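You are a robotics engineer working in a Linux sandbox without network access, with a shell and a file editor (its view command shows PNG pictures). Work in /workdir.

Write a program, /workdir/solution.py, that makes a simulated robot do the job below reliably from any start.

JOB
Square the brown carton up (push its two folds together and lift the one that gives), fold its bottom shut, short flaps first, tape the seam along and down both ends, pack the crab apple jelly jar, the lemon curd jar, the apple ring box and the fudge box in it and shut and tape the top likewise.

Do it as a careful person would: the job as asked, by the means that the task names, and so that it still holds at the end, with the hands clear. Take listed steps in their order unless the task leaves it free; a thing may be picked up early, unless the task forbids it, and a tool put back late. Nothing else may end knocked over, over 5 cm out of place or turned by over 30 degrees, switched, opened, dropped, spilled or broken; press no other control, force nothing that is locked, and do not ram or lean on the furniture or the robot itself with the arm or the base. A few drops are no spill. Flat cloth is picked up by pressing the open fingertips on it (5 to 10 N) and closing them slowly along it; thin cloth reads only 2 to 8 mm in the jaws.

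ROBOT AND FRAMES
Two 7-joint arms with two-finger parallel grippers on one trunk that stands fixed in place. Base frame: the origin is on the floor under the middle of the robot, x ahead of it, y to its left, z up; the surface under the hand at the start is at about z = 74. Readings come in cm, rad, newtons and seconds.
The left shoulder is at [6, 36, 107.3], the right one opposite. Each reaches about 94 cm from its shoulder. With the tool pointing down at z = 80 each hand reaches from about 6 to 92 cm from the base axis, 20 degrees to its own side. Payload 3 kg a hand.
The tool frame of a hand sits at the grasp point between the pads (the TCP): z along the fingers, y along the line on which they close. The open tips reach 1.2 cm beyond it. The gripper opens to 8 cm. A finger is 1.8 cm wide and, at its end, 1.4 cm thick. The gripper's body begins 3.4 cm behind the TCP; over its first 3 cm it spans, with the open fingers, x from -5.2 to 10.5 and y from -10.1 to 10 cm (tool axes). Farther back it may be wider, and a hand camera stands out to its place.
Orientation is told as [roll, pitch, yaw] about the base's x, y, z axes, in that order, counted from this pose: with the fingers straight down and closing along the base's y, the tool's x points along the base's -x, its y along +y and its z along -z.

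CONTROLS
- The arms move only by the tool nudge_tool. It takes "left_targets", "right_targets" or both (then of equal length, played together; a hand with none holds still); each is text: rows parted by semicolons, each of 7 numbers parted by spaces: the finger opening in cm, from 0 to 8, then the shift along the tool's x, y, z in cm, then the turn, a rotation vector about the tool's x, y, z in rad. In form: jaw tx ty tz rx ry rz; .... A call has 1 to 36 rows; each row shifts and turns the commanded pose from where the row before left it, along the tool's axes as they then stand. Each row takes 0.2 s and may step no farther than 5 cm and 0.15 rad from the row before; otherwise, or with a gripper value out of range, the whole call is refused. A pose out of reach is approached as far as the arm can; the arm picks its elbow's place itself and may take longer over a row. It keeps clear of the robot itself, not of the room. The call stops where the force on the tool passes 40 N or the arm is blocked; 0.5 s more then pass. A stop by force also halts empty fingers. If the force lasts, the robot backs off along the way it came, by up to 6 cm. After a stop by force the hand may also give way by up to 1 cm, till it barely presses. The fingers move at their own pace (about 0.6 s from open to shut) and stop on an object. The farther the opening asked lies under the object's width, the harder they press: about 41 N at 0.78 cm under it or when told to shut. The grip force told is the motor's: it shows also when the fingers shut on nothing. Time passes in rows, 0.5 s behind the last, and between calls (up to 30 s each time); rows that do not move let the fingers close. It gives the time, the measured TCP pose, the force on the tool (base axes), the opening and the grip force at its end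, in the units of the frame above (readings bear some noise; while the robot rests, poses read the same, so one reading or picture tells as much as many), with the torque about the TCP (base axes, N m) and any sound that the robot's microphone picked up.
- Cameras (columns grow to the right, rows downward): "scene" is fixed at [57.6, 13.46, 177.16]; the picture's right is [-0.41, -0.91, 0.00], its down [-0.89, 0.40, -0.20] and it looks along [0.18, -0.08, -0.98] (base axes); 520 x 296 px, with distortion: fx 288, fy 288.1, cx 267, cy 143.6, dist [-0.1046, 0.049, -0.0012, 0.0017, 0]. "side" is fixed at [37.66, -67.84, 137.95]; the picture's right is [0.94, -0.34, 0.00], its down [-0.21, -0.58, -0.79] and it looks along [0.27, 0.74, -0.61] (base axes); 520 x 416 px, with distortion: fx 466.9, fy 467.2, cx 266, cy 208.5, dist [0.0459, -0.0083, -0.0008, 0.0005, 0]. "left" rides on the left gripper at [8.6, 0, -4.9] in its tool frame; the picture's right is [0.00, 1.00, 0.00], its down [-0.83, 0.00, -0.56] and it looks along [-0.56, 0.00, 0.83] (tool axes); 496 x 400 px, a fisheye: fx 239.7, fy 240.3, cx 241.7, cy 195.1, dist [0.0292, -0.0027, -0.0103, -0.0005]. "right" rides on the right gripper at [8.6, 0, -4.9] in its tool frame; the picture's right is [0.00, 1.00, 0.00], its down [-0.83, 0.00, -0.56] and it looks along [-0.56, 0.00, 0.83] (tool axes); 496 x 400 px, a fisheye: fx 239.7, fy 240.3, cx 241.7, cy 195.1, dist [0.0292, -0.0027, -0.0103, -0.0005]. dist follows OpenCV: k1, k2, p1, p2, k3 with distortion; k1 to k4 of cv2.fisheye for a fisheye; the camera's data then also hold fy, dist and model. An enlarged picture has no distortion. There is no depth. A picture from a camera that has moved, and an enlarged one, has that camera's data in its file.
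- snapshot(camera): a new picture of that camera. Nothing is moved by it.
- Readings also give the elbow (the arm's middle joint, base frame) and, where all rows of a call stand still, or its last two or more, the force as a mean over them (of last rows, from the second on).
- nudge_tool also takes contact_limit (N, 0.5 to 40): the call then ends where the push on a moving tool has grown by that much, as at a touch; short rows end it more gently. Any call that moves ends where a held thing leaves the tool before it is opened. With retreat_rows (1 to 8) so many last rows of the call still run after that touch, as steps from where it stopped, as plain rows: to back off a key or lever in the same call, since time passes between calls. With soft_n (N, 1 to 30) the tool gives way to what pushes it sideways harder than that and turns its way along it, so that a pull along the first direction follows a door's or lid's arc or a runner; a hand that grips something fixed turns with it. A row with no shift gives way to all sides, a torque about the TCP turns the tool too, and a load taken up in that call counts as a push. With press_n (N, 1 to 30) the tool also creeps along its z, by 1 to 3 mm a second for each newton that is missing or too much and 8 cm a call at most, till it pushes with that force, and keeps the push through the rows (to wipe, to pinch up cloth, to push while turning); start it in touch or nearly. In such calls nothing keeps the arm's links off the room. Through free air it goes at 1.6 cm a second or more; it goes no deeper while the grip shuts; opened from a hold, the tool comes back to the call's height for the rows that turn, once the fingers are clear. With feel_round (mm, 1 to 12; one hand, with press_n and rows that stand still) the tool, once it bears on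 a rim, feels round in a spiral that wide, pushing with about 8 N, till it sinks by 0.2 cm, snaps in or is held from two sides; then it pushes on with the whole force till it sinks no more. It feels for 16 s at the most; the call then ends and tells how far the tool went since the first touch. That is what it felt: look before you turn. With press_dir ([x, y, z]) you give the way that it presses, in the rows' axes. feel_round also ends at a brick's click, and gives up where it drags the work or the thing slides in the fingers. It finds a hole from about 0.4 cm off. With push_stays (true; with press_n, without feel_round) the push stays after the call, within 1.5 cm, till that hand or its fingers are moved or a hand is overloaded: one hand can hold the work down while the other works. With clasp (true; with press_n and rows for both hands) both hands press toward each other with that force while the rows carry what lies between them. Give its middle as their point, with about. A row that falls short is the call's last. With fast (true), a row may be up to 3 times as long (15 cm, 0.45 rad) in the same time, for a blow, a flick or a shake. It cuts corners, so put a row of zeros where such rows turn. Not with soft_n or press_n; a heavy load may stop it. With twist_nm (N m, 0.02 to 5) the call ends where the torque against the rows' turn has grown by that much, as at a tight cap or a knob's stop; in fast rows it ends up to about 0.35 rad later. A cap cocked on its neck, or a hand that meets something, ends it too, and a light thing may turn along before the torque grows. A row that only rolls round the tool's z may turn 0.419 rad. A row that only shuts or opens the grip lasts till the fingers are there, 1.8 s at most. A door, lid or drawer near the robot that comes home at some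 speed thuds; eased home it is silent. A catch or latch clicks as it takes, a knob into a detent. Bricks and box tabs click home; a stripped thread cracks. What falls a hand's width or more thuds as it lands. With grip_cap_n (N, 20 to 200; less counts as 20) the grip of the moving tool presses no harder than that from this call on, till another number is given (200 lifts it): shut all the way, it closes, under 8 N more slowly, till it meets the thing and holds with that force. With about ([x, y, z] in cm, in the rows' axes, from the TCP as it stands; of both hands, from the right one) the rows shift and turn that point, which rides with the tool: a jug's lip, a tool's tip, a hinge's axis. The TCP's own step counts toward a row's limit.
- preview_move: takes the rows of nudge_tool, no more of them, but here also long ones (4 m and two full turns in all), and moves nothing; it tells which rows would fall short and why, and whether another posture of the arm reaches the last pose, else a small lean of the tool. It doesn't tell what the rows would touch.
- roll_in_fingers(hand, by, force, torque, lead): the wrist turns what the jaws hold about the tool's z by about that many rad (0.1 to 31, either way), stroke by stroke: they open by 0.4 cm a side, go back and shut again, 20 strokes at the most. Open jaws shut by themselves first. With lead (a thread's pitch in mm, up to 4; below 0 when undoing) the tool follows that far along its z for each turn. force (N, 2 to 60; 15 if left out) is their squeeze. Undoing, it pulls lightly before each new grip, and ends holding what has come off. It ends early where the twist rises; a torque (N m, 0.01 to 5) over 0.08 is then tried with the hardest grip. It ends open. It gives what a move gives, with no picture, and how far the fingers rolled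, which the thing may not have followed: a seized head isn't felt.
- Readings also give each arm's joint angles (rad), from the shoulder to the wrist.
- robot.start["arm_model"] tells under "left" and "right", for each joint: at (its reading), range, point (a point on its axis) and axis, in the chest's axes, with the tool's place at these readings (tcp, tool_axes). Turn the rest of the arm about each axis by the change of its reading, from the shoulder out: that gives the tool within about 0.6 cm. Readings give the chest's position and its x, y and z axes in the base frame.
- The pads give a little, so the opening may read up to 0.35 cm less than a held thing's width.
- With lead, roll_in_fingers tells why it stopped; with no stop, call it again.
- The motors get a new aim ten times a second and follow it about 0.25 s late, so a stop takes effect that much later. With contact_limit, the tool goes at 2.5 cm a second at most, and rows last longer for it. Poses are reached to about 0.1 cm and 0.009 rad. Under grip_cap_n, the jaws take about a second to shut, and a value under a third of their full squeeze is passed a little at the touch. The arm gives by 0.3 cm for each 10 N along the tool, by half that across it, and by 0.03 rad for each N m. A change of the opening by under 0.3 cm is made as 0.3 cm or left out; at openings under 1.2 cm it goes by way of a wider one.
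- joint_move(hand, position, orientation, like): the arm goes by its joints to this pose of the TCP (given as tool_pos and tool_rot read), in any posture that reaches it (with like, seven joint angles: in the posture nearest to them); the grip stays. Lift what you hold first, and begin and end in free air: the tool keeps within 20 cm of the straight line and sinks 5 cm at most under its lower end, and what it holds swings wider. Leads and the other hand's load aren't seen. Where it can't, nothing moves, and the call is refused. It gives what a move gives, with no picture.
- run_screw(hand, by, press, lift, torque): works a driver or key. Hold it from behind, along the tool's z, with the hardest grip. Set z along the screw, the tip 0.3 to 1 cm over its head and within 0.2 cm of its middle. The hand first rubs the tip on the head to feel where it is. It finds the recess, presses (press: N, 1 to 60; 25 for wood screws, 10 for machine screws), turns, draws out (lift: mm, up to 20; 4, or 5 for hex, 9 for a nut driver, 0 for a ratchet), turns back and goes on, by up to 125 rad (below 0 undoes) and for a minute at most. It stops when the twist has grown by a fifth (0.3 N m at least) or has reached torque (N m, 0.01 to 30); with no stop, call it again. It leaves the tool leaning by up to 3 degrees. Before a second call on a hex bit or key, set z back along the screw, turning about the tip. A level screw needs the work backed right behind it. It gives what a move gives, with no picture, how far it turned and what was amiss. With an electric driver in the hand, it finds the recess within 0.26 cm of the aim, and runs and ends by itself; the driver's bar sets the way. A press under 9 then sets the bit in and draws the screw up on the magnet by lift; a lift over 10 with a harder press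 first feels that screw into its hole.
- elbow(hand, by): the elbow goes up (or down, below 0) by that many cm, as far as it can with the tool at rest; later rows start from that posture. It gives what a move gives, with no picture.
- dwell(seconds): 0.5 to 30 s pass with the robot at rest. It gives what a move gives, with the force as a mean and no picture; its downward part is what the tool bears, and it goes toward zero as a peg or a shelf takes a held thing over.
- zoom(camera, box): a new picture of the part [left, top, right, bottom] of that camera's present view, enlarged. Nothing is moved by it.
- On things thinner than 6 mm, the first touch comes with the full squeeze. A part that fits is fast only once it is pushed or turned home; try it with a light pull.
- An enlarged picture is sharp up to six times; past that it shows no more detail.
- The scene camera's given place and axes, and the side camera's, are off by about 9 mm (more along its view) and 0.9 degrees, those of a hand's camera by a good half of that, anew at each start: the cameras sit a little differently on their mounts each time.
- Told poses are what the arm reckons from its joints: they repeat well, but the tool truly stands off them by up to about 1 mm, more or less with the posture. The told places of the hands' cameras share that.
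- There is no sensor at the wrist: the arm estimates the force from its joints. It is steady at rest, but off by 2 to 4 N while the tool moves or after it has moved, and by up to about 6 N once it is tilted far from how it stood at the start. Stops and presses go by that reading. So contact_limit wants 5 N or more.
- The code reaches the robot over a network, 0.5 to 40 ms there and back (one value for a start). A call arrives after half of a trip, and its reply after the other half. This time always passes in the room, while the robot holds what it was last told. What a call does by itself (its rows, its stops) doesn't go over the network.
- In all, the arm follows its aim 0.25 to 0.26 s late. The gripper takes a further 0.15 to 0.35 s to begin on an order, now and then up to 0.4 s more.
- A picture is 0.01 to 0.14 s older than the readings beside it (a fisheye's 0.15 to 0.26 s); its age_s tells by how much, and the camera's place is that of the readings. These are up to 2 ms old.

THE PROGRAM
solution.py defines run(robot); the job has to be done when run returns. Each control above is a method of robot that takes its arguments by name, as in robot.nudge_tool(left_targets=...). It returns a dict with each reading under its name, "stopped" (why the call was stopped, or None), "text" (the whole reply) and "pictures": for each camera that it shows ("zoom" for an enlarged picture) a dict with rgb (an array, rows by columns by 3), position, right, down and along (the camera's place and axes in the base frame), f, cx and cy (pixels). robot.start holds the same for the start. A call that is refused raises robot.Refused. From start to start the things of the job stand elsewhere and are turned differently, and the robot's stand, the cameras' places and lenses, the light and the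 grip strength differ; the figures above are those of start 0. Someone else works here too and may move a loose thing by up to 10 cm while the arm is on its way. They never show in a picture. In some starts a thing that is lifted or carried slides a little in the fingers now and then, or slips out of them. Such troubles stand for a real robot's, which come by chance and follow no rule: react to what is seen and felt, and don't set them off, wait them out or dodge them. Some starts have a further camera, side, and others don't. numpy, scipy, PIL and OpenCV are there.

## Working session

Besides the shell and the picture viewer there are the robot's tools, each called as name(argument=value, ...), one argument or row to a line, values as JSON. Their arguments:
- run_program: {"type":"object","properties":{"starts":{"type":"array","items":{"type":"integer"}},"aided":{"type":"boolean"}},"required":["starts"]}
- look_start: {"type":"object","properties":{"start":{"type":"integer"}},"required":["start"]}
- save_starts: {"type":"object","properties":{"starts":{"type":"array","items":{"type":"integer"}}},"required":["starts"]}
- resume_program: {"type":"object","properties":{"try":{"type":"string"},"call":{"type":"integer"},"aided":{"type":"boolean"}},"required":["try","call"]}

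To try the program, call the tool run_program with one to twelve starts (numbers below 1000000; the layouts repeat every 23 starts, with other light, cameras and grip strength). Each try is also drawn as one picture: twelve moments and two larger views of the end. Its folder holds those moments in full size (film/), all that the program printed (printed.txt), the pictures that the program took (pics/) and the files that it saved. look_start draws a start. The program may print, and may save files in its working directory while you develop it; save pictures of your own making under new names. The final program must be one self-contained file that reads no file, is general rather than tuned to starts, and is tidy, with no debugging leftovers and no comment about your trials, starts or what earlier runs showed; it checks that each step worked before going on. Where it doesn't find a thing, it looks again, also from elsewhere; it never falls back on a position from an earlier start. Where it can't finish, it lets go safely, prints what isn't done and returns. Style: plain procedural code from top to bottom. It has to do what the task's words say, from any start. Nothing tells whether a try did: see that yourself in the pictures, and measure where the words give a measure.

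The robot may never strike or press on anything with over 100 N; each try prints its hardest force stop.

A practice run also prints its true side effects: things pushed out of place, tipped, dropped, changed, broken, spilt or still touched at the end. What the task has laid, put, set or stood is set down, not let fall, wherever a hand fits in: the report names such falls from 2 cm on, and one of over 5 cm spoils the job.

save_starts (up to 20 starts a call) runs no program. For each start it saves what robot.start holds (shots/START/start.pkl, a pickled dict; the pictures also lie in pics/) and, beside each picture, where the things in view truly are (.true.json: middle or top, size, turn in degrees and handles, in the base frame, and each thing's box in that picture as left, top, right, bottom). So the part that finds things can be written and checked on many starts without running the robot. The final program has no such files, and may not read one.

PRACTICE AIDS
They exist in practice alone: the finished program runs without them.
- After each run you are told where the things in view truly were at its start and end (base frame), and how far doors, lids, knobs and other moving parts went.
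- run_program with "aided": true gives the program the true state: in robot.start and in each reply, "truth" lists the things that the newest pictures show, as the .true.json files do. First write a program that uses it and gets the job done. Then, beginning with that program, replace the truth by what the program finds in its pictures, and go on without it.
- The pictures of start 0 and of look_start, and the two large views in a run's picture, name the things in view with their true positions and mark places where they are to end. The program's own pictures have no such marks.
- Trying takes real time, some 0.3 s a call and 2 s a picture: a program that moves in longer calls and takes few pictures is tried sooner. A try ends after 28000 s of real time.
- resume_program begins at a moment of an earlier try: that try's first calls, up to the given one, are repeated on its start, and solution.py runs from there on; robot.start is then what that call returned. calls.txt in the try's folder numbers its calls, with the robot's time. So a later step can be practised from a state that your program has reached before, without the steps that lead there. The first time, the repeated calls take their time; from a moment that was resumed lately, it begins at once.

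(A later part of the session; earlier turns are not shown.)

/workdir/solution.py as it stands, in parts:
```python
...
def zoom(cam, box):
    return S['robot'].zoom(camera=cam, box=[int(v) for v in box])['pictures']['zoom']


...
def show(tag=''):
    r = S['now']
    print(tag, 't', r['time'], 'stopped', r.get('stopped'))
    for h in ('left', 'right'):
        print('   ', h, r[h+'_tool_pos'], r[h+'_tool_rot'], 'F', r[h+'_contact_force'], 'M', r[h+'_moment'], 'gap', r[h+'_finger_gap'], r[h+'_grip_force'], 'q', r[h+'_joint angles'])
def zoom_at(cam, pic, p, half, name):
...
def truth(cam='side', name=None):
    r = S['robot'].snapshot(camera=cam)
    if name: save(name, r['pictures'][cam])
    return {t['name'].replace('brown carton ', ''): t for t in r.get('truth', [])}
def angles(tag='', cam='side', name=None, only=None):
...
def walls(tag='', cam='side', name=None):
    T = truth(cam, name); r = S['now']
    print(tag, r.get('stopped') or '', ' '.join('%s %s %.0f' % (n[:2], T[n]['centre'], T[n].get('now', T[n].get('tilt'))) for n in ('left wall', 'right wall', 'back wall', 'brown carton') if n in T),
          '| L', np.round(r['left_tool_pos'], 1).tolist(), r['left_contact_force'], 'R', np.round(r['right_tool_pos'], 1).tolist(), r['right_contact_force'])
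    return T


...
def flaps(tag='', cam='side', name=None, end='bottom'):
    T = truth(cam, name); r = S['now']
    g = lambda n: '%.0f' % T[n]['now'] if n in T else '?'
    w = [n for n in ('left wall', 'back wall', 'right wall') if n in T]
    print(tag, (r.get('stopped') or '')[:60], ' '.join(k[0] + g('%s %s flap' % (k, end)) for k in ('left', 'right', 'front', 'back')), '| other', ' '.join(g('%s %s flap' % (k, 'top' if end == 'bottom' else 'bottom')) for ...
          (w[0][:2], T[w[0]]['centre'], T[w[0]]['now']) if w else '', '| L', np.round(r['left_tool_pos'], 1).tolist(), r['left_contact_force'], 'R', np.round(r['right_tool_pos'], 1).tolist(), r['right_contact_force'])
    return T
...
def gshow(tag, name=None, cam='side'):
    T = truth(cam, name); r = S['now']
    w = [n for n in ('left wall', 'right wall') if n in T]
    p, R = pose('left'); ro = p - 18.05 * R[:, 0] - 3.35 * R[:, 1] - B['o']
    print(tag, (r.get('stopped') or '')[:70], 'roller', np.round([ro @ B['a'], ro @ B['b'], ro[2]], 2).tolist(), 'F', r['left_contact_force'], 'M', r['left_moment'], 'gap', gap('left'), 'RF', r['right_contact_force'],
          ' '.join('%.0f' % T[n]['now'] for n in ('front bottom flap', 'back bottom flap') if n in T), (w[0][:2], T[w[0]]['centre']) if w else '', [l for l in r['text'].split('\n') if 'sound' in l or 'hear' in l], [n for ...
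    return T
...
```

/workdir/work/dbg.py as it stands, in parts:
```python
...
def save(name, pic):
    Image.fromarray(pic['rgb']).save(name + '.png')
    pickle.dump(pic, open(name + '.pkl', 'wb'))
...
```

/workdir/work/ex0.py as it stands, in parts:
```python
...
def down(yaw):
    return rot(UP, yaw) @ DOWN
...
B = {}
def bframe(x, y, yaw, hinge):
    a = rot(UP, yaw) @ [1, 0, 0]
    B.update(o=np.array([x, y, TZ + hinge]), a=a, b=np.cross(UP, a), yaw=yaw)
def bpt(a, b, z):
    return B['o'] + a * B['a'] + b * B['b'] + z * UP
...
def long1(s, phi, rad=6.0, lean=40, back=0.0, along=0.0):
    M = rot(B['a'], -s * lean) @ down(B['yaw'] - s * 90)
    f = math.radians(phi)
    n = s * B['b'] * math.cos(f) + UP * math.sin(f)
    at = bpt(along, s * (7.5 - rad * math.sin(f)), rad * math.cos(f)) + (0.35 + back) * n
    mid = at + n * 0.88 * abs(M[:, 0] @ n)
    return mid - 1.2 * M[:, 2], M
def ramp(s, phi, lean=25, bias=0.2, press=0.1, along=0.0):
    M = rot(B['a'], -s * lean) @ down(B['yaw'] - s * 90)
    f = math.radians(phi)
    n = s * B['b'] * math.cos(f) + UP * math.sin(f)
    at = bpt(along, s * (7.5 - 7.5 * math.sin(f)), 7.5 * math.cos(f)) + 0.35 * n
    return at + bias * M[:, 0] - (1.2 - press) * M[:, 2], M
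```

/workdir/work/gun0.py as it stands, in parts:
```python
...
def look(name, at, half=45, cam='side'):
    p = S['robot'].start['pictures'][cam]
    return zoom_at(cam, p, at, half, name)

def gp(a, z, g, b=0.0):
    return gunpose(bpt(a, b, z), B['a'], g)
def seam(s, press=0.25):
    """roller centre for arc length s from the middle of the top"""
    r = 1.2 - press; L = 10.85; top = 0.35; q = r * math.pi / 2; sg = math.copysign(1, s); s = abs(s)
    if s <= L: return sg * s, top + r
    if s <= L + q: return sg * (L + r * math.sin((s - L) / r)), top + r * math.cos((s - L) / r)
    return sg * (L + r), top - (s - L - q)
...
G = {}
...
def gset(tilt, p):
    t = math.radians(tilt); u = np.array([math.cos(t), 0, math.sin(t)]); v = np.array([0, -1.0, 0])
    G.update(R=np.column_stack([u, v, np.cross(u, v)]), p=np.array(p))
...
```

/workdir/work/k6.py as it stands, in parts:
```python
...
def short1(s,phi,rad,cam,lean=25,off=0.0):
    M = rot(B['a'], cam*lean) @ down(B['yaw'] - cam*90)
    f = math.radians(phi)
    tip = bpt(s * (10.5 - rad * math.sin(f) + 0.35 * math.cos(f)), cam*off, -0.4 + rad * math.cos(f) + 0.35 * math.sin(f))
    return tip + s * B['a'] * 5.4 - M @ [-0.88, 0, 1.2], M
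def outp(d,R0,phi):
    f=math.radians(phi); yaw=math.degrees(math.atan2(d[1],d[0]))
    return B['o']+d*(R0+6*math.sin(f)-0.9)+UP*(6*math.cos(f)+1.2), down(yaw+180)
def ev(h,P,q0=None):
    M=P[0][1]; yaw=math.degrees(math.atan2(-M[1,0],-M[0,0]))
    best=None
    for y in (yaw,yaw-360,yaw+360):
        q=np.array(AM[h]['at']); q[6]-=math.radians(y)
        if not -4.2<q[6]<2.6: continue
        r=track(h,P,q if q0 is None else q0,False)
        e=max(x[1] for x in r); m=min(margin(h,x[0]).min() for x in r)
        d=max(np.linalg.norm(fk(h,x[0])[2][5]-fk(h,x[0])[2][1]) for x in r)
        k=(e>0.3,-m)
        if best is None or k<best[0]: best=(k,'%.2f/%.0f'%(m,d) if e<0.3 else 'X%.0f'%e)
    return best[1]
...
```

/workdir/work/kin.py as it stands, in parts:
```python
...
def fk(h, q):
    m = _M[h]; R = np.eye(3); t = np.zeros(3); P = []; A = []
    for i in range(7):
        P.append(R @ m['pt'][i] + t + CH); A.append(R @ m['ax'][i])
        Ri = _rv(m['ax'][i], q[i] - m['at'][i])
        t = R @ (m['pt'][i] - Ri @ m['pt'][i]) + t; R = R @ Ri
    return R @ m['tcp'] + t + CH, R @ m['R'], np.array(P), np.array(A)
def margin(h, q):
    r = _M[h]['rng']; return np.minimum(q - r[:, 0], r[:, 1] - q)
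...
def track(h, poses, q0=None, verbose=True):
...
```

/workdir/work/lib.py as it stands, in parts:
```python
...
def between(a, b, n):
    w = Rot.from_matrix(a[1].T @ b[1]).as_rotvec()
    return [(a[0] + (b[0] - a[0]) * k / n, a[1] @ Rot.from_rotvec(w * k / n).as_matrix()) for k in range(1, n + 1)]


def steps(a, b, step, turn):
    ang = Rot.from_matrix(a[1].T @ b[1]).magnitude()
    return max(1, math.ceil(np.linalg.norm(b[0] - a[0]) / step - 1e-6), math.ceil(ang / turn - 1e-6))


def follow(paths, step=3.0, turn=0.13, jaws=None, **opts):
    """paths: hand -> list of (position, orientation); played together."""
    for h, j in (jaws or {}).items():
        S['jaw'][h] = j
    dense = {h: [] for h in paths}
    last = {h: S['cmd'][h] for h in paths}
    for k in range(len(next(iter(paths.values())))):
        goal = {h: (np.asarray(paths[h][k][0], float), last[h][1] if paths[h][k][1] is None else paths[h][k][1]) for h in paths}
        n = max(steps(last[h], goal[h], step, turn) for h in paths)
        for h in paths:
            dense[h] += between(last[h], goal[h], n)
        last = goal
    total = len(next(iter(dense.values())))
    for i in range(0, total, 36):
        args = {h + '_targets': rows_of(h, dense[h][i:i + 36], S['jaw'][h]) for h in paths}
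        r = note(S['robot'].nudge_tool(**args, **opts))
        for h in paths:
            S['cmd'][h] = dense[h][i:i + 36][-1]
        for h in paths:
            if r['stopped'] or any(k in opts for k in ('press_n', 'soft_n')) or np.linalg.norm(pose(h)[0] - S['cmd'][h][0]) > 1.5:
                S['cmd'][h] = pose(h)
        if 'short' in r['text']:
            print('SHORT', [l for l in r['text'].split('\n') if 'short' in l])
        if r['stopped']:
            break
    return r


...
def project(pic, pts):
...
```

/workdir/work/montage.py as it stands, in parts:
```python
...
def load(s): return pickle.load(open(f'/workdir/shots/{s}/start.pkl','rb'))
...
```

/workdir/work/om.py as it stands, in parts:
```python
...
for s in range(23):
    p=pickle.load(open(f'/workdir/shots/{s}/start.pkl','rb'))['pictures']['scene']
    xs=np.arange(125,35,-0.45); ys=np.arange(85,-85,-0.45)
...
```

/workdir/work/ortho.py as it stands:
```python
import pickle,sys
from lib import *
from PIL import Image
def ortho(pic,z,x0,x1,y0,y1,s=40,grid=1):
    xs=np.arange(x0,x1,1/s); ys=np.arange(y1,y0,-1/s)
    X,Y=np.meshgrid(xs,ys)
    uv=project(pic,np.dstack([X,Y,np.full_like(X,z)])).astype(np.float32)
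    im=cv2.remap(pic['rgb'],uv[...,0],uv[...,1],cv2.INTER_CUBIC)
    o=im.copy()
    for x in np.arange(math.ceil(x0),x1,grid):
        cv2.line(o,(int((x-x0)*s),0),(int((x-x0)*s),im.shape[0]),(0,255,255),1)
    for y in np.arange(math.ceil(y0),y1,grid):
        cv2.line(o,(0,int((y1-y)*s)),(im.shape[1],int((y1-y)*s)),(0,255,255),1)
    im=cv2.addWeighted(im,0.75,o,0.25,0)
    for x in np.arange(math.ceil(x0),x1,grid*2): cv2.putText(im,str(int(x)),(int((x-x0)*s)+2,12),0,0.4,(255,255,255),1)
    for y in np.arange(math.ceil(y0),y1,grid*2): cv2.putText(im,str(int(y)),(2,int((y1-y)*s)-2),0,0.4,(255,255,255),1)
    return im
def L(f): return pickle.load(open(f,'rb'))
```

```bash
cd /workdir/work; sed -i 's/q\[6\]-=math.radians(y)/q[6]+=math.radians(y)/' k6.py; python3 k6.py; cat > k7.py <<'E'
from k6 import *
path=[(0,0),(-10,-20),(-17,-30),(-12,-30),(-8,-20),(0,0),(5,10),(10,35),(12,48),(17,50),(17,38)]
for tilt in (14,28):
  t=math.radians(tilt); u=np.array([math.cos(t),0,math.sin(t)]); v=np.array([0,-1.,0])
  gset(tilt,18.55*u-3.35*v+np.cross(u,v)*(1.3 if tilt==14 else -0.6))
  print(G['p'])
  for hinge in (17.05,10.3):
    for yaw in (10,22,32,45):
      out=[]
      for xy in ((63,-4),(63,4),(63,12),(68,4),(68,12)):
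        bframe(*xy,yaw,hinge)
        r=track('left',[gp(*seam(s),g) for s,g in path],[0.007, 0.188, 0.305, 2.243, 2.068, 1.124, 0.585-3.14],False)
        E=[x[1] for x in r]; M=[margin('left',x[0]) for x in r]; k=int(np.argmin([m.min() for m in M]))
        out.append('%s:%s'%(xy,'%.2f(j%d@%d)'%(M[k].min(),M[k].argmin()+1,k) if max(E)<0.3 else 'X%.0f@%d j%d'%(max(E),np.argmax(E),M[np.argmax(E)].argmin()+1)))
      print(tilt,hinge,yaw,' '.join(out))
E
python3 k7.py
```

```text
17.05 22 (64, 4) shl+1:X4 shl-1:0.36/65 lgl:0.85/49 shr+1:0.74/51 shr-1:0.98/55 lgr:1.11/61 hold:1.12/64 far:0.77/70 side:1.08/61 gun:0.09/69
17.05 32 (64, 4) shl+1:X3 shl-1:0.29/63 lgl:0.77/48 shr+1:0.85/52 shr-1:0.89/53 lgr:1.03/64 hold:1.09/64 far:0.66/71 side:0.97/64 gun:X9
17.05 45 (64, 4) shl+1:X13 shl-1:0.49/59 lgl:0.69/47 shr+1:0.96/55 shr-1:0.81/51 lgr:0.91/68 hold:1.06/65 far:0.51/71 side:0.79/69 gun:X7
10.3 22 (64, 4) shl+1:X3 shl-1:0.41/65 lgl:0.84/51 spSl:0.75/68 spLl:0.89/53 shr+1:0.79/52 shr-1:0.95/55 lgr:1.00/61 spSr:0.83/53 spLr:1.04/61 hold:1.01/62 far:0.68/69 side:0.96/62 gun:0.05/70
10.3 32 (64, 4) shl+1:X2 shl-1:0.34/62 lgl:0.77/50 spSl:0.83/66 spLl:0.83/52 shr+1:0.83/53 shr-1:0.87/53 lgr:0.93/63 spSr:0.81/52 spLr:0.98/62 hold:0.99/63 far:0.66/70 side:0.86/65 gun:X10
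10.3 45 (64, 4) shl+1:0.43/72 shl-1:0.50/59 lgl:0.69/50 spSl:0.94/63 spLl:0.79/51 shr+1:0.93/55 shr-1:0.79/52 lgr:0.81/67 spSr:0.82/52 spLr:0.88/65 hold:0.96/64 far:0.53/70 side:0.69/69 gun:X4
[18.31348419  3.35        3.22626672]
14 17.05 10 (63, -4):X3@9 j2 (63, 4):X1@9 j2 (63, 12):X39@10 j2 (68, 4):X7@9 j2 (68, 12):X7@9 j4
14 17.05 22 (63, -4):X3@2 j5 (63, 4):0.07(j5@2) (63, 12):0.26(j5@2) (68, 4):X40@10 j2 (68, 12):X39@10 j2
14 17.05 32 (63, -4):X3@2 j5 (63, 4):X9@2 j5 (63, 12):X2@2 j5 (68, 4):X5@2 j5 (68, 12):0.02(j5@2)
14 17.05 45 (63, -4):0.08(j5@2) (63, 4):X15@1 j5 (63, 12):X3@2 j5 (68, 4):X1@2 j5 (68, 12):X13@2 j5
14 10.3 10 (63, -4):X4@9 j2 (63, 4):X24@10 j2 (63, 12):X1@9 j2 (68, 4):X8@8 j4 (68, 12):X8@9 j2
14 10.3 22 (63, -4):X4@2 j5 (63, 4):0.03(j5@2) (63, 12):0.17(j7@2) (68, 4):X1@9 j2 (68, 12):X1@9 j2
14 10.3 32 (63, -4):X11@2 j5 (63, 4):X11@2 j5 (63, 12):X5@2 j5 (68, 4):X7@2 j5 (68, 12):X1@2 j5
14 10.3 45 (63, -4):X1@2 j2 (63, 4):X4@1 j5 (63, 12):X19@2 j5 (68, 4):X4@2 j2 (68, 12):X14@2 j5
[16.09699491  3.35        9.23846605]
28 17.05 10 (63, -4):X7@9 j4 (63, 4):X5@9 j2 (63, 12):X4@9 j2 (68, 4):X11@8 j2 (68, 12):X11@9 j2
28 17.05 22 (63, -4):0.00(j5@2) (63, 4):0.23(j5@2) (63, 12):0.29(j5@2) (68, 4):X4@9 j2 (68, 12):X4@9 j2
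28 17.05 32 (63, -4):0.28(j5@2) (63, 4):0.24(j5@2) (63, 12):0.21(j5@2) (68, 4):0.12(j5@1) (68, 12):0.22(j5@2)
28 17.05 45 (63, -4):0.56(j2@2) (63, 4):0.40(j5@2) (63, 12):0.30(j5@2) (68, 4):0.38(j5@2) (68, 12):X17@1 j5
28 10.3 10 (63, -4):X7@9 j2 (63, 4):X5@9 j2 (63, 12):X5@9 j2 (68, 4):X11@9 j2 (68, 12):X10@9 j2
28 10.3 22 (63, -4):0.03(j5@2) (63, 4):X5@2 j5 (63, 12):0.09(j5@2) (68, 4):X4@9 j2 (68, 12):X5@9 j2
28 10.3 32 (63, -4):0.11(j5@2) (63, 4):X6@1 j5 (63, 12):0.00(j5@2) (68, 4):0.04(j5@2) (68, 12):X6@2 j5
28 10.3 45 (63, -4):0.36(j2@2) (63, 4):0.24(j5@2) (63, 12):X20@2 j5 (68, 4):0.21(j5@2) (68, 12):0.10(j5@2)
```

```bash
cd /workdir/work; cat > k7.py <<'E'
from k6 import *
import sys
path=[(0,0),(-10,-10),(-17,-10),(-12,-10),(-8,-5),(0,0),(5,10),(10,35),(12,48),(17,50),(17,38)]
def dense(P):
    out=[P[0]]
    for a,b in zip(P,P[1:]): out+=between(a,b,steps(a,b,6,0.25))
    return out
for tilt in (14,28):
  t=math.radians(tilt); u=np.array([math.cos(t),0,math.sin(t)]); v=np.array([0,-1.,0])
  gset(tilt,18.55*u-3.35*v+np.cross(u,v)*(1.3 if tilt==14 else -0.6))
  for hinge in (17.05,10.3):
    for yaw in (22,32,45,60):
      out=[]
      for xy in ((63,-4),(63,4),(63,12),(68,4),(68,12)):
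        bframe(*xy,yaw,hinge)
        D=dense([gp(*seam(s),g) for s,g in path])
        r=track('left',D,[0.007, 0.188, 0.305, 2.243, 2.068, 1.124, 0.585-3.14],False)
        E=[x[1] for x in r]; M=[margin('left',x[0]) for x in r]; k=int(np.argmin([m.min() for m in M]))
        out.append('%s:%s'%(xy,'%.2f(j%d@%d)'%(M[k].min(),M[k].argmin()+1,k) if max(E)<0.3 else 'X%.0f@%d j%d'%(max(E),np.argmax(E),M[np.argmax(E)].argmin()+1)))
        if (tilt,hinge,yaw,xy)==(28,17.05,32,(63,4)):
            for x in r[::3]: print('   ',np.round(x[0],2),np.round(fk('left',x[0])[2][3]),np.round(fk('left',x[0])[2][5]))
      print(tilt,hinge,yaw,' '.join(out))
E
python3 k7.py
```

```text
14 17.05 22 (63, -4):0.28(j5@4) (63, 4):0.43(j5@4) (63, 12):0.42(j4@4) (68, 4):X44@17 j2 (68, 12):X39@17 j2
14 17.05 32 (63, -4):0.04(j5@4) (63, 4):0.08(j5@4) (63, 12):0.28(j5@4) (68, 4):0.21(j5@4) (68, 12):0.38(j5@4)
14 17.05 45 (63, -4):0.07(j5@4) (63, 4):X3@2 j5 (63, 12):0.05(j5@4) (68, 4):0.05(j5@4) (68, 12):X2@4 j5
14 17.05 60 (63, -4):0.23(j5@9) (63, 4):0.19(j5@4) (63, 12):X23@4 j5 (68, 4):0.18(j5@4) (68, 12):0.07(j5@4)
14 10.3 22 (63, -4):0.21(j5@4) (63, 4):0.35(j5@4) (63, 12):0.41(j4@4) (68, 4):X2@16 j2 (68, 12):X1@16 j2
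14 10.3 32 (63, -4):X2@4 j5 (63, 4):0.04(j5@4) (63, 12):0.21(j5@4) (68, 4):0.14(j5@4) (68, 12):0.30(j5@4)
14 10.3 45 (63, -4):X2@4 j5 (63, 4):X5@4 j5 (63, 12):X7@4 j5 (68, 4):X5@4 j5 (68, 12):X3@4 j5
14 10.3 60 (63, -4):0.05(j5@9) (63, 4):0.04(j5@8) (63, 12):X1@4 j5 (68, 4):0.02(j5@4) (68, 12):X2@4 j5
28 17.05 22 (63, -4):0.46(j5@4) (63, 4):0.62(j5@4) (63, 12):0.43(j4@4) (68, 4):X4@16 j2 (68, 12):X4@16 j2
    [ 0.41  0.01  0.15  2.17  1.73  0.41 -1.98] [ 13.  32. 139.] [ 44.  13. 124.]
    [ 0.46 -0.08  0.37  2.22  2.36  0.14 -2.58] [  9.  31. 139.] [ 35.   4. 125.]
    [ 0.36 -0.08  0.39  2.24  2.07  0.23 -2.25] [ 10.  31. 139.] [ 37.   7. 124.]
    [ 0.34  0.06  0.11  2.1   1.61  0.52 -1.84] [ 15.  32. 138.] [ 48.  16. 124.]
    [ 0.2   0.35 -0.02  1.76  1.41  0.94 -1.42] [ 24.  32. 134.] [ 61.  26. 122.]
    [ 0.02  0.72  0.02  1.31  1.35  1.23 -1.06] [ 33.  35. 126.] [ 71.  34. 116.]
28 17.05 32 (63, -4):0.38(j5@4) (63, 4):0.16(j5@4) (63, 12):0.47(j5@4) (68, 4):0.37(j5@4) (68, 12):0.56(j5@4)
28 17.05 45 (63, -4):0.53(j5@4) (63, 4):0.34(j5@2) (63, 12):0.43(j5@4) (68, 4):0.46(j5@4) (68, 12):0.16(j5@4)
28 17.05 60 (63, -4):0.53(j6@4) (63, 4):0.60(j6@5) (63, 12):0.20(j5@0) (68, 4):0.61(j6@5) (68, 12):0.53(j5@4)
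28 10.3 22 (63, -4):0.31(j5@4) (63, 4):0.43(j5@4) (63, 12):0.43(j4@4) (68, 4):X5@16 j2 (68, 12):X5@16 j2
28 10.3 32 (63, -4):0.26(j5@4) (63, 4):0.09(j5@4) (63, 12):0.26(j5@4) (68, 4):0.26(j5@4) (68, 12):0.38(j5@4)
28 10.3 45 (63, -4):0.33(j5@4) (63, 4):0.25(j5@4) (63, 12):X10@5 j5 (68, 4):0.28(j5@4) (68, 12):0.20(j5@3)
28 10.3 60 (63, -4):0.52(j5@9) (63, 4):0.47(j5@0) (63, 12):0.33(j5@4) (68, 4):0.49(j5@4) (68, 12):0.33(j5@4)
```

```bash
cd /workdir/work; cat > om2.py <<'E'
from ortho import *
ims=[]
for s in range(23):
    st=pickle.load(open(f'/workdir/shots/{s}/start.pkl','rb')); P=st['pictures']
    sc=2.6; xs=np.arange(110,35,-1/sc); ys=np.arange(68,-68,-1/sc)
    Y,X=np.meshgrid(ys,xs); pts=np.dstack([X,Y,np.full_like(X,74)])
    out=np.zeros(X.shape+(3,),np.uint8)
    for c in ('side','scene'):
        if c not in P: continue
        p=P[c]; uv=project(p,pts).astype(np.float32); H,W=p['rgb'].shape[:2]
        cc=(pts-p['position'])@np.array([p['right'],p['down'],p['along']]).T
        ok=(uv[...,0]>0)&(uv[...,0]<W-1)&(uv[...,1]>0)&(uv[...,1]<H-1)&(cc[...,2]>0)&(np.hypot(cc[...,0],cc[...,1])<1.3*cc[...,2])
        out[ok]=cv2.remap(p['rgb'],uv[...,0],uv[...,1],cv2.INTER_LINEAR)[ok]
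    for x in (50,55): cv2.line(out,(0,int((110-x)*sc)),(999,int((110-x)*sc)),(255,0,0),1)
    for y in (-50,0,50): cv2.line(out,(int((68-y)*sc),0),(int((68-y)*sc),999),(0,255,255),1)
    cv2.putText(out,str(s),(3,14),0,0.5,(255,255,0),2); ims.append(out)
ims.append(0*ims[0])
Image.fromarray(np.vstack([np.hstack(ims[i:i+4]) for i in range(0,24,4)])).save('t.png')
E
python3 om2.py
```

```text
(no output)
```

View /workdir/work/t.png

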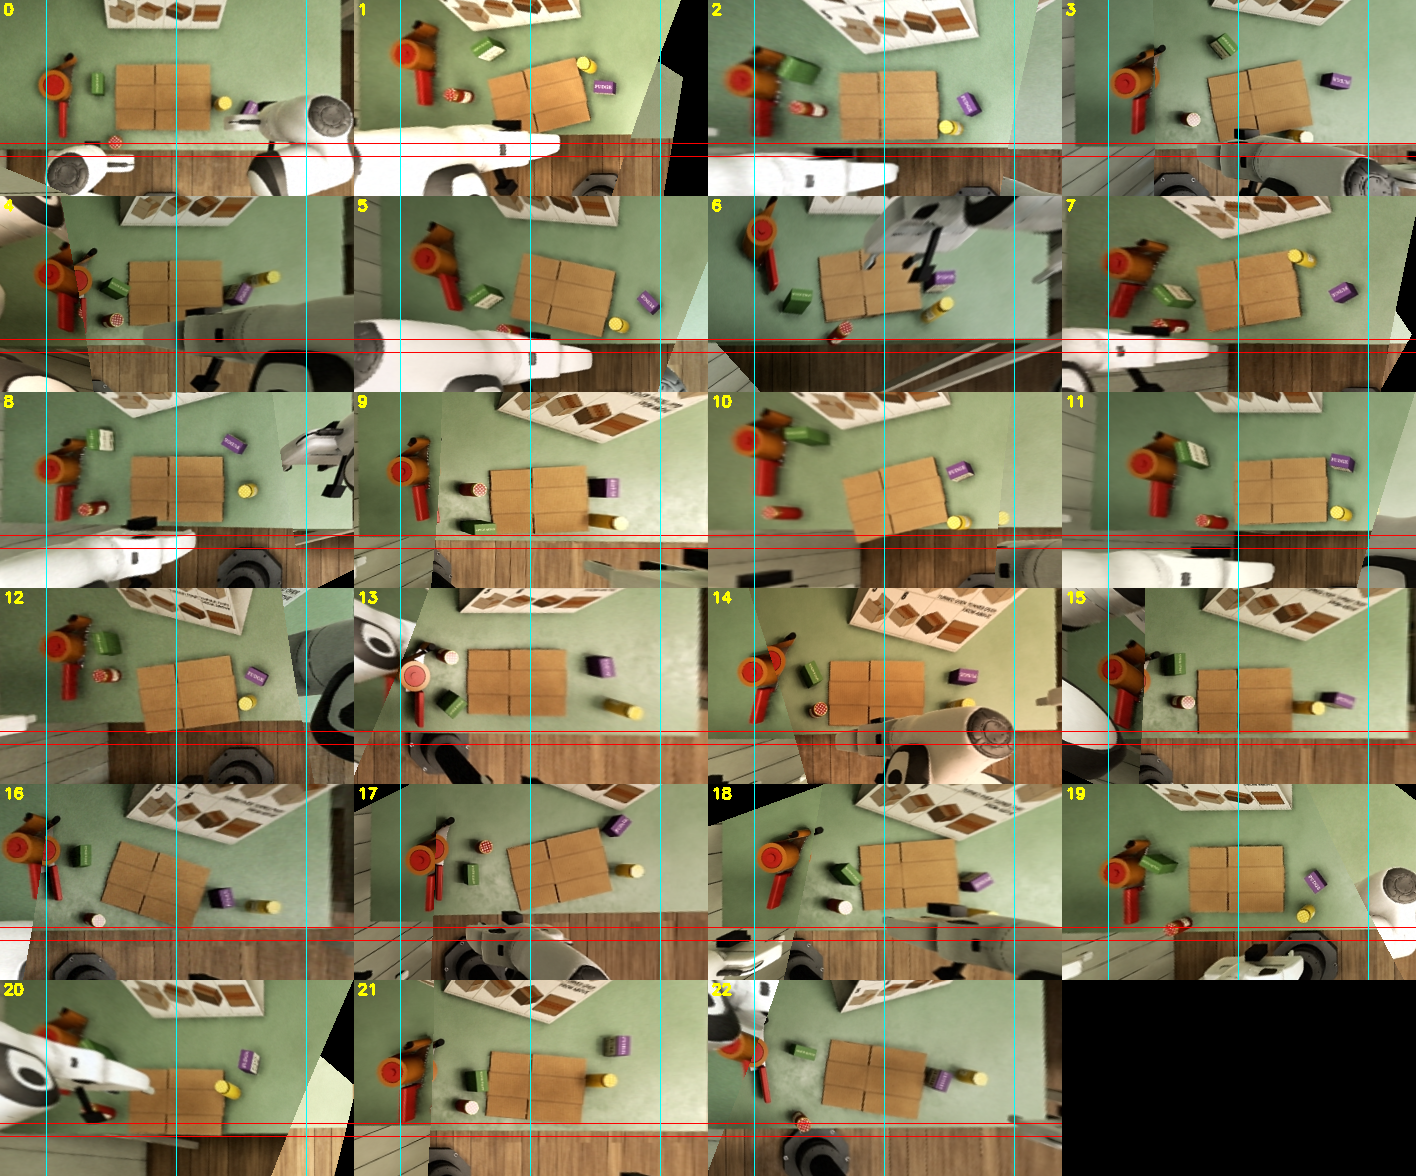

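```bash
cd /workdir/work
cat > k8.py <<'E'
from k6 import *
from multiprocessing import Pool
path=[(0,0),(-10,-10),(-17,-10),(-12,-10),(-8,-5),(0,0),(5,10),(10,35),(12,48),(17,50),(17,38)]
def dense(P):
    out=[P[0]]
    for a,b in zip(P,P[1:]): out+=between(a,b,steps(a,b,6,0.25))
    return out
def one(arg):
    hinge,yaw,xy=arg
    bframe(*xy,yaw,hinge); o={}
    for h,s in (('left',1),('right',-1)):
        o['sh'+h[0]]=ev(h,[short1(s,f,5.5,-s) for f in (0,40,80,110)])
        o['lg'+h[0]]=ev(h,[ramp(s,0),ramp(s,40,35),long1(s,90,4.2,35)])
        if hinge<12:
            o['spS'+h[0]]=ev(h,[outp(s*B['a'],10.5,f) for f in (0,45,90)])
            o['spL'+h[0]]=ev(h,[outp(s*B['b'],7.5,f) for f in (0,45,90)])
    o['hold']=ev('right',[(bpt(0,-4.3,z),down(yaw+90)) for z in (14,1)])
    o['side']=ev('right',[long1(-1,90,2.5,40,along=-3)])
    for tilt in (14,28):
        t=math.radians(tilt); u=np.array([math.cos(t),0,math.sin(t)]); v=np.array([0,-1.,0])
        gset(tilt,18.55*u-3.35*v+np.cross(u,v)*(1.3 if tilt==14 else -0.6))
        o['gun%d'%tilt]=ev('left',dense([gp(*seam(s),g) for s,g in path]),[0.007, 0.188, 0.305, 2.243, 2.068, 1.124, 0.585-3.14])
    return '%.0f %d %s '%(hinge,yaw,xy)+' '.join(k+':'+v for k,v in o.items())
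with Pool(2) as p:
    for l in p.map(one,[(h,y,xy) for y in (40,50) for xy in ((69,-8),(69,-2),(69,4)) for h in (17.05,10.3)]): print(l)
E
time python3 k8.py; grep -ho '"foot_top_z": *\[[0-9.]*' ../shots/*/pics/*.true.json | sort | uniq -c
```

```text
17 40 (69, -8) shl:0.35/68 lgl:0.73/55 shr:0.96/54 lgr:0.91/68 hold:1.10/64 side:0.94/66 gun14:0.08/68 gun28:0.56/69
10 40 (69, -8) shl:0.35/68 lgl:0.65/57 spSl:X2 spLl:1.08/62 shr:0.93/54 lgr:0.82/67 spSr:0.78/51 spLr:0.90/65 hold:1.00/63 side:0.84/66 gun14:X3 gun28:0.36/69
17 40 (69, -2) shl:0.33/66 lgl:0.77/53 shr:1.01/56 lgr:0.84/69 hold:1.02/66 side:0.89/67 gun14:0.07/67 gun28:0.48/68
10 40 (69, -2) shl:0.33/66 lgl:0.73/55 spSl:0.55/71 spLl:1.08/59 shr:0.98/56 lgr:0.75/69 spSr:0.87/54 spLr:0.83/66 hold:0.92/65 side:0.79/67 gun14:X3 gun28:0.30/68
17 40 (69, 4) shl:0.29/65 lgl:0.82/51 shr:1.05/58 lgr:0.66/71 hold:0.92/69 side:0.82/68 gun14:0.07/66 gun28:0.41/68
10 40 (69, 4) shl:0.29/64 lgl:0.80/53 spSl:0.69/69 spLl:0.98/56 shr:1.06/58 lgr:0.65/70 spSr:0.97/57 spLr:0.74/69 hold:0.82/68 side:0.72/68 gun14:X2 gun28:0.28/68
17 50 (69, -8) shl:0.57/65 lgl:0.64/54 shr:1.08/57 lgr:0.72/71 hold:1.08/65 side:0.79/69 gun14:0.19/64 gun28:0.58/64
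10 50 (69, -8) shl:0.58/65 lgl:0.53/55 spSl:0.58/71 spLl:1.09/62 shr:1.04/56 lgr:0.71/70 spSr:0.83/52 spLr:0.83/67 hold:0.98/63 side:0.70/69 gun14:0.02/65 gun28:0.57/64
17 50 (69, -2) shl:0.54/63 lgl:0.62/51 shr:1.13/58 lgr:0.36/72 hold:1.00/67 side:0.72/70 gun14:0.10/63 gun28:0.62/63
10 50 (69, -2) shl:0.55/63 lgl:0.49/53 spSl:0.72/69 spLl:1.05/58 shr:1.09/58 lgr:0.61/71 spSr:0.90/54 spLr:0.75/68 hold:0.90/66 side:0.63/70 gun14:X2 gun28:0.40/63
17 50 (69, 4) shl:0.49/62 lgl:0.66/50 shr:1.14/60 lgr:X2 hold:0.86/70 side:0.53/72 gun14:0.05/62 gun28:0.50/63
10 50 (69, 4) shl:0.51/62 lgl:0.63/53 spSl:0.81/67 spLl:0.94/56 shr:1.03/60 lgr:X2 spSr:1.00/57 spLr:0.61/71 hold:0.79/68 side:0.48/72 gun14:X4 gun28:0.31/63
    508 "foot_top_z": [74.0
real	0m5.070s
user	0m9.370s
sys	0m0.102s
```

```bash
mkdir -p /workdir/src; cd /workdir/src; cat > a_motion.py <<'E'
import math
import warnings

import cv2
import numpy as np
from scipy.optimize import least_squares
from scipy.spatial.transform import Rotation as Rot

warnings.filterwarnings('ignore', message='Gimbal lock')

# Lengths are in cm and angles in degrees. A pose is (position, 3 x 3 matrix of the tool's axes).
HANDS = ('left', 'right')
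SIDE = {'left': 1, 'right': -1}
UP = np.array([0.0, 0.0, 1.0])
DOWN = np.diag([-1.0, 1.0, -1.0])
TABLE = 74.0
TIP = 1.2                   # how far the fingertips reach beyond the TCP
FINGER = 0.88               # half of a finger's width

S = {}                      # the robot, its newest readings and what it was last told


class Failed(Exception):
    """A step did not work."""


# ---------------------------------------------------------------- geometry

def unit(v):
    v = np.asarray(v, float)
    return v / np.linalg.norm(v)


def sin(deg):
    return np.sin(np.radians(deg))


def cos(deg):
    return np.cos(np.radians(deg))


def rot(axis, deg):
    return Rot.from_rotvec(unit(axis) * math.radians(deg)).as_matrix()


def wrap(deg, period=360):
    return (deg + period / 2) % period - period / 2


def heading(deg):
    return np.array([cos(deg), sin(deg), 0.0])


def bearing(v):
    return math.degrees(math.atan2(v[1], v[0]))


def down(yaw):
    return rot(UP, yaw) @ DOWN


def frame(z, y):
    z = unit(z)
    y = unit(np.asarray(y, float) - z * (np.asarray(y, float) @ z))
    return np.column_stack([np.cross(y, z), y, z])


def at(place, a, b, z):
    """The point a along and b across a place (x, y, yaw), z above the table."""
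    return np.array([place[0], place[1], TABLE + z]) + a * heading(place[2]) + b * heading(place[2] + 90)


def shoulder(hand):
    return np.array([6.0, 36.0 * SIDE[hand], 107.3])


# ---------------------------------------------------------------- moving the arms

def note(reply):
    S['now'] = reply
    return reply


def pose(hand):
    now = S['now']
    return np.array(now[hand + '_tool_pos'], float), Rot.from_euler('xyz', now[hand + '_tool_rot']).as_matrix() @ DOWN


def force(hand):
    return np.array(S['now'][hand + '_contact_force'], float)


def gap(hand):
    return S['now'][hand + '_finger_gap']


def setup(robot):
    S['robot'] = robot
    note(robot.dwell(seconds=0.5))
    S['cmd'] = {h: pose(h) for h in HANDS}
    S['jaw'] = {h: 0.0 if S['now'][h + '_grip_force'] > 10 else min(8.0, round(gap(h), 1)) for h in HANDS}
    S['heard'] = ''


def wait(seconds):
    note(S['robot'].dwell(seconds=seconds))


def rows(hand, poses):
    p0, r0 = S['cmd'][hand]
    out = []
    for p, r in poses:
        out.append('%.2f %.4f %.4f %.4f %.5f %.5f %.5f' % (
            S['jaw'][hand], *(r0.T @ (p - p0)), *Rot.from_matrix(r0.T @ r).as_rotvec()))
        p0, r0 = p, r
    return '; '.join(out)


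def follow(paths, step=4.0, turn=0.14, jaw=None, **options):
    """Play the hands' paths (equally long lists of poses) together, in rows of at most step cm and turn rad."""
    for hand in paths:
        if jaw is not None:
            S['jaw'][hand] = jaw
    dense = {h: [] for h in paths}
    last = {h: S['cmd'][h] for h in paths}
    for goals in zip(*paths.values()):
        goal = dict(zip(paths, goals))
        spin = {h: Rot.from_matrix(last[h][1].T @ goal[h][1]).as_rotvec() for h in paths}
        n = math.ceil(max(max(np.linalg.norm(goal[h][0] - last[h][0]) / step, np.linalg.norm(spin[h]) / turn, 0.5)
                          for h in paths) - 1e-6)
        for h in paths:
            dense[h] += [(last[h][0] + (goal[h][0] - last[h][0]) * k / n,
                          last[h][1] @ Rot.from_rotvec(spin[h] * k / n).as_matrix()) for k in range(1, n + 1)]
        last = goal
    for i in range(0, len(dense[hand]), 36):
        part = {h: dense[h][i:i + 36] for h in paths}
        reply = note(S['robot'].nudge_tool(**{h + '_targets': rows(h, part[h]) for h in paths}, **options))
        lines = reply['text'].split('\n')
        S['heard'] += ' '.join(line for line in lines if 'heard' in line)
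        short = [line for line in lines if 'short' in line]
        for h in paths:
            off = np.linalg.norm(pose(h)[0] - part[h][-1][0]) > 2.0
            S['cmd'][h] = pose(h) if reply['stopped'] or short or off or 'press_n' in options else part[h][-1]
        if reply['stopped'] and 'contact_limit' in options:
            break
        if reply['stopped'] or short:
            raise Failed('a move did not finish: %s' % (reply['stopped'] or short[0]))
    return reply


def go(hand, *poses, **options):
    return follow({hand: poses or [S['cmd'][hand]]}, **options)


def both(poses, values, **options):
    """Move both hands through poses(side, value) for each of the values."""
    return follow({h: [poses(SIDE[h], v) for v in values] for h in HANDS}, **options)


def shifted(hand, by):
    p, r = S['cmd'][hand]
    return p + by, r


def lean_and_yaw(hand, p, r):
    """Split an orientation into a lean and the yaw by which the wrist gets there."""
    axis = np.cross(-UP, r[:, 2])
    lean = axis / (np.linalg.norm(axis) + 1e-12) * math.acos(np.clip(-r[2, 2], -1, 1))
    yaw = bearing(-(Rot.from_rotvec(-lean).as_matrix() @ r)[:, 0])
    middle = bearing(p - shoulder(hand)) - 57 * SIDE[hand]
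    return lean, middle + wrap(yaw - middle)


def arc(hand, goal, n=8):
    """A straight path to a pose on which the wrist turns the way that it has room for."""
    start = S['cmd'][hand]
    (lean0, yaw0), (lean1, yaw1) = lean_and_yaw(hand, *start), lean_and_yaw(hand, *goal)
    return [(start[0] + (goal[0] - start[0]) * t,
             Rot.from_rotvec(lean0 + (lean1 - lean0) * t).as_matrix() @ down(yaw0 + (yaw1 - yaw0) * t))
            for t in np.arange(1, n + 1) / n]


def travel(goals, height, **options):
    """Take the hands up to a height over the table, across, and down to their goals."""
    def high(p, r):
        return np.array([p[0], p[1], max(p[2], TABLE + height)]), r

    n = math.ceil(max(abs(lean_and_yaw(h, *g)[1] - lean_and_yaw(h, *S['cmd'][h])[1]) for h, g in goals.items()) / 48 + 0.01)
    paths = {}
    for hand, goal in goals.items():
        start = S['cmd'][hand]
        S['cmd'][hand] = high(*start)
        paths[hand] = [high(*start)] + arc(hand, high(*goal), n) + [goal]
        S['cmd'][hand] = start
    return follow(paths, **options)


def rest_pose(hand):
    return np.array([58.0, 30.0 * SIDE[hand], TABLE + 32]), down(-30 * SIDE[hand])


def rest(*hands, height=30, **options):
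    travel({h: rest_pose(h) for h in hands or HANDS}, height, **options)


E
cat > dbg.py <<'E'


from PIL import Image
import pickle
def save(name, pic):
    Image.fromarray(pic['rgb']).save(name + '.png')
    pickle.dump(pic, open(name + '.pkl', 'wb'))
def truth(cam=None, name=None):
    cam = cam or S.setdefault('dcam', 'side')
    try:
        r = S['robot'].snapshot(camera=cam)
    except S['robot'].Refused:
        S['dcam'] = cam = 'scene'; r = S['robot'].snapshot(camera=cam)
    if name: Image.fromarray(r['pictures'][cam]['rgb']).save(name + '.png')
    S['dpic'] = r['pictures'][cam]
    return {t['name'].replace('brown carton ', ''): t for t in r.get('truth', [])}
def truth_all(need):
    T = {}
    for cam in (None, 'scene', 'left', 'right'):
        T.update(truth(cam))
        if need(T): break
    return T
def true_place(T=None, near=45):
    need = lambda T: all(n in T for n in ('front bottom flap', 'back bottom flap')) or all(n in T for n in ('front top flap', 'back top flap'))
    if T is None or not need(T): T = truth_all(need)
    e = 'bottom' if 'front bottom flap' in T and 'back bottom flap' in T else 'top'
    f, b = T['front %s flap' % e], T['back %s flap' % e]
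    c = (np.array(f['pivot']) + b['pivot']) / 2
    return np.array([c[0], c[1], near + wrap(bearing(f['axis']) - near, 180)]), c[2] - TABLE
def heard():
    h = S['heard'].replace('heard: ', ' '); S['heard'] = ''
    return h
def log(tag, name=None, cam=None):
    T = truth(cam, name); r = S['now']
    g = lambda n: '%.0f' % T[n]['now'] if n in T else '?'
    try:
        e = [e for e in ('bottom', 'top') if 'front %s flap' % e in T and 'back %s flap' % e in T]
        pl = (np.round(true_place(T)[0], 1).tolist(), round(true_place(T)[1], 1)) if e else ''
    except Exception: pl = ''
    print(tag, 't%.0f' % r['time'], 'B', *[g(k + ' bottom flap') for k in ('left', 'right', 'front', 'back')], 'T', *[g(k + ' top flap') for k in ('left', 'right', 'front', 'back')],
          'w', g('left wall'), pl, 'FL', np.round(force('left')).astype(int).tolist(), 'FR', np.round(force('right')).astype(int).tolist(), heard())
    return T
def joints(h):
    print(h, np.round(pose(h)[0], 1).tolist(), S['now'][h + '_joint angles'])
def project0(pic, pts):
    pts = np.asarray(pts, float)
    c = (pts.reshape(-1, 3) - pic['position']) @ np.array([pic['right'], pic['down'], pic['along']]).T
    return np.column_stack([pic['f'] * c[:, 0] / c[:, 2] + pic['cx'], pic['f'] * c[:, 1] / c[:, 2] + pic['cy']])[0]
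def close_up(name, p, half=60, cam=None):
    cam = cam or S.get('dcam', 'side')
    if S.get('dcams', {}).get(cam) is None:
        truth(cam); S.setdefault('dcams', {})[cam] = S['dpic']
    pic = S['dcams'][cam]
    u, v = project0(pic, p); H, W = pic['rgb'].shape[:2]
    z = S['robot'].zoom(camera=cam, box=[int(x) for x in (max(0, u - half), max(0, v - half * 0.8), min(W, u + half), min(H, v + half * 0.8))])['pictures']['zoom']
    Image.fromarray(z['rgb']).save(name + '.png')
E
cat > mk.sh <<'E'
#!/bin/bash
cd /workdir/src; cat a_motion.py c_steps.py dbg.py "$@" > ../solution.py; python3 -m py_compile ../solution.py
E
chmod +x mk.sh
cat > c_steps.py <<'E'
# ---------------------------------------------------------------- the carton

LONG, SHORT, WALL, FLAP, CARD = 21.0, 15.0, 9.6, 7.5, 0.35
WORK = np.array([69.0, -3.0, 45.0])     # where both arms reach all flaps and the whole seam


def carry_by_flap(place, goal, hinge):
    """Slide the open carton to another place by one of its upright long flaps."""
    def hold(q, z):
        return at(q, 0, -SHORT / 2 - CARD / 2, hinge + FLAP + z), down(q[2])

    travel({'right': hold(place, 3)}, hinge + FLAP + 5, jaw=4)
    go('right', hold(place, -1.5), step=1.5)
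    go('right', jaw=0, grip_cap_n=20)
    go('right', *[hold(place + (goal - place) * t, -1.3) for t in np.linspace(0, 1, 7)], step=1.0, turn=0.06)
    go('right', hold(goal, -1.5))
    go('right', jaw=4)
    go('right', hold(goal, 5))


def short_flap_pose(place, hinge, side, angle, radius, off=0.0):
    """The outside of one open finger on a short flap, so far from its hinge; the hand stays between the long flaps."""
    r = rot(heading(place[2]), -25) @ down(place[2] + 90)
    edge = np.interp(angle, [90, 100], [5.4, 4.0])
    a = LONG / 2 - radius * sin(angle) + (CARD + off) * cos(angle) + edge
    z = hinge - 0.4 + radius * cos(angle) + (CARD + off) * sin(angle)
    return at(place, side * a, -2.0, z) - r @ [-FINGER, 0, TIP], r


def fold_shorts(place, hinge, most):
    def press(side, angle):
        return short_flap_pose(place, hinge, side, angle, np.interp(angle, [60, 100], [6.0, 4.8]))

    travel({h: short_flap_pose(place, hinge, SIDE[h], 0, 6.0, 2.5) for h in HANDS}, hinge + FLAP + 5, jaw=8)
    log('shorts ready', 's0'); joints('left'); joints('right')
    both(press, np.arange(0, most + 1, 4), step=0.7)
    wait(5)
    log('shorts down', 's1')
    both(press, np.arange(most, 50, -8), step=1.0)
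    follow({h: [shifted(h, 2 * SIDE[h] * heading(place[2]) + 3 * UP), shifted(h, 3 * SIDE[h] * heading(place[2]) + 9 * UP)] for h in HANDS})


def long_flap_tool(place, side, lean):
    return rot(heading(place[2]), -side * lean) @ down(place[2] - side * 90)


def on_long_edge(place, hinge, side, angle, off=-0.1):
    """The ends of the leaning fingers on a long flap's free edge, which folds it without tipping the carton."""
    r = long_flap_tool(place, side, np.interp(angle, [10, 40], [25, 35]))
    edge = at(place, 0, side * (SHORT / 2 - FLAP * sin(angle) + CARD * cos(angle)), hinge + FLAP * cos(angle) + CARD * sin(angle))
    return edge + 0.2 * r[:, 0] - (TIP + off) * r[:, 2], r


def on_long_face(place, hinge, side, angle, radius, off=0.0, along=0.0, lean=35):
    r = long_flap_tool(place, side, lean)
    normal = side * heading(place[2] + 90) * cos(angle) + UP * sin(angle)
    spot = at(place, along, side * (SHORT / 2 - radius * sin(angle)), hinge + radius * cos(angle))
    return spot + (CARD + off + FINGER * abs(r[:, 0] @ normal)) * normal - TIP * r[:, 2], r


def fold_long(hand, place, hinge):
    side = SIDE[hand]
    travel({hand: on_long_edge(place, hinge, side, 0, 2.0)}, hinge + FLAP + 5, jaw=4)
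    go(hand, *[on_long_edge(place, hinge, side, angle) for angle in range(0, 43, 2)],
       *[on_long_face(place, hinge, side, angle, np.interp(angle, [50, 90], [6.3, 4.2])) for angle in range(50, 91, 4)], step=0.6)


def fold_longs(place, hinge):
    """One hand holds both short flaps down until the first long flap lies on them."""
    def hold(z):
        return at(place, 0, -4.3, hinge + TIP + z), down(place[2] + 90)

    rest('left', height=hinge + FLAP + 5)
    travel({'right': hold(5.5)}, hinge + FLAP + 5, jaw=8)
    go('right', hold(-0.15), step=0.6)
    log('held', 'l0')
    fold_long('left', place, hinge)
    log('left long', 'l1')
    go('right', hold(2), hold(9), step=1.5)
    fold_long('right', place, hinge)
    wait(5)
    log('right long', 'l2')
    follow({h: [shifted(h, 7 * UP)] for h in HANDS}, step=1.0)


E
cat > t1.py <<'E'
def run(robot):
    setup(robot)
    place, hinge = true_place(near=90)
    log('start')
    rest()
    carry_by_flap(place, WORK, 17.05)
    rest('right')
    place, hinge = true_place(log('moved', 'm'))
    fold_shorts(place, 17.05, 120)
    place, hinge = true_place(log('shorts', 's2'))
    fold_longs(place, 17.05)
    rest()
    log('longs', 'l3')
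E
./mk.sh t1.py
```

```text
(no output)
```

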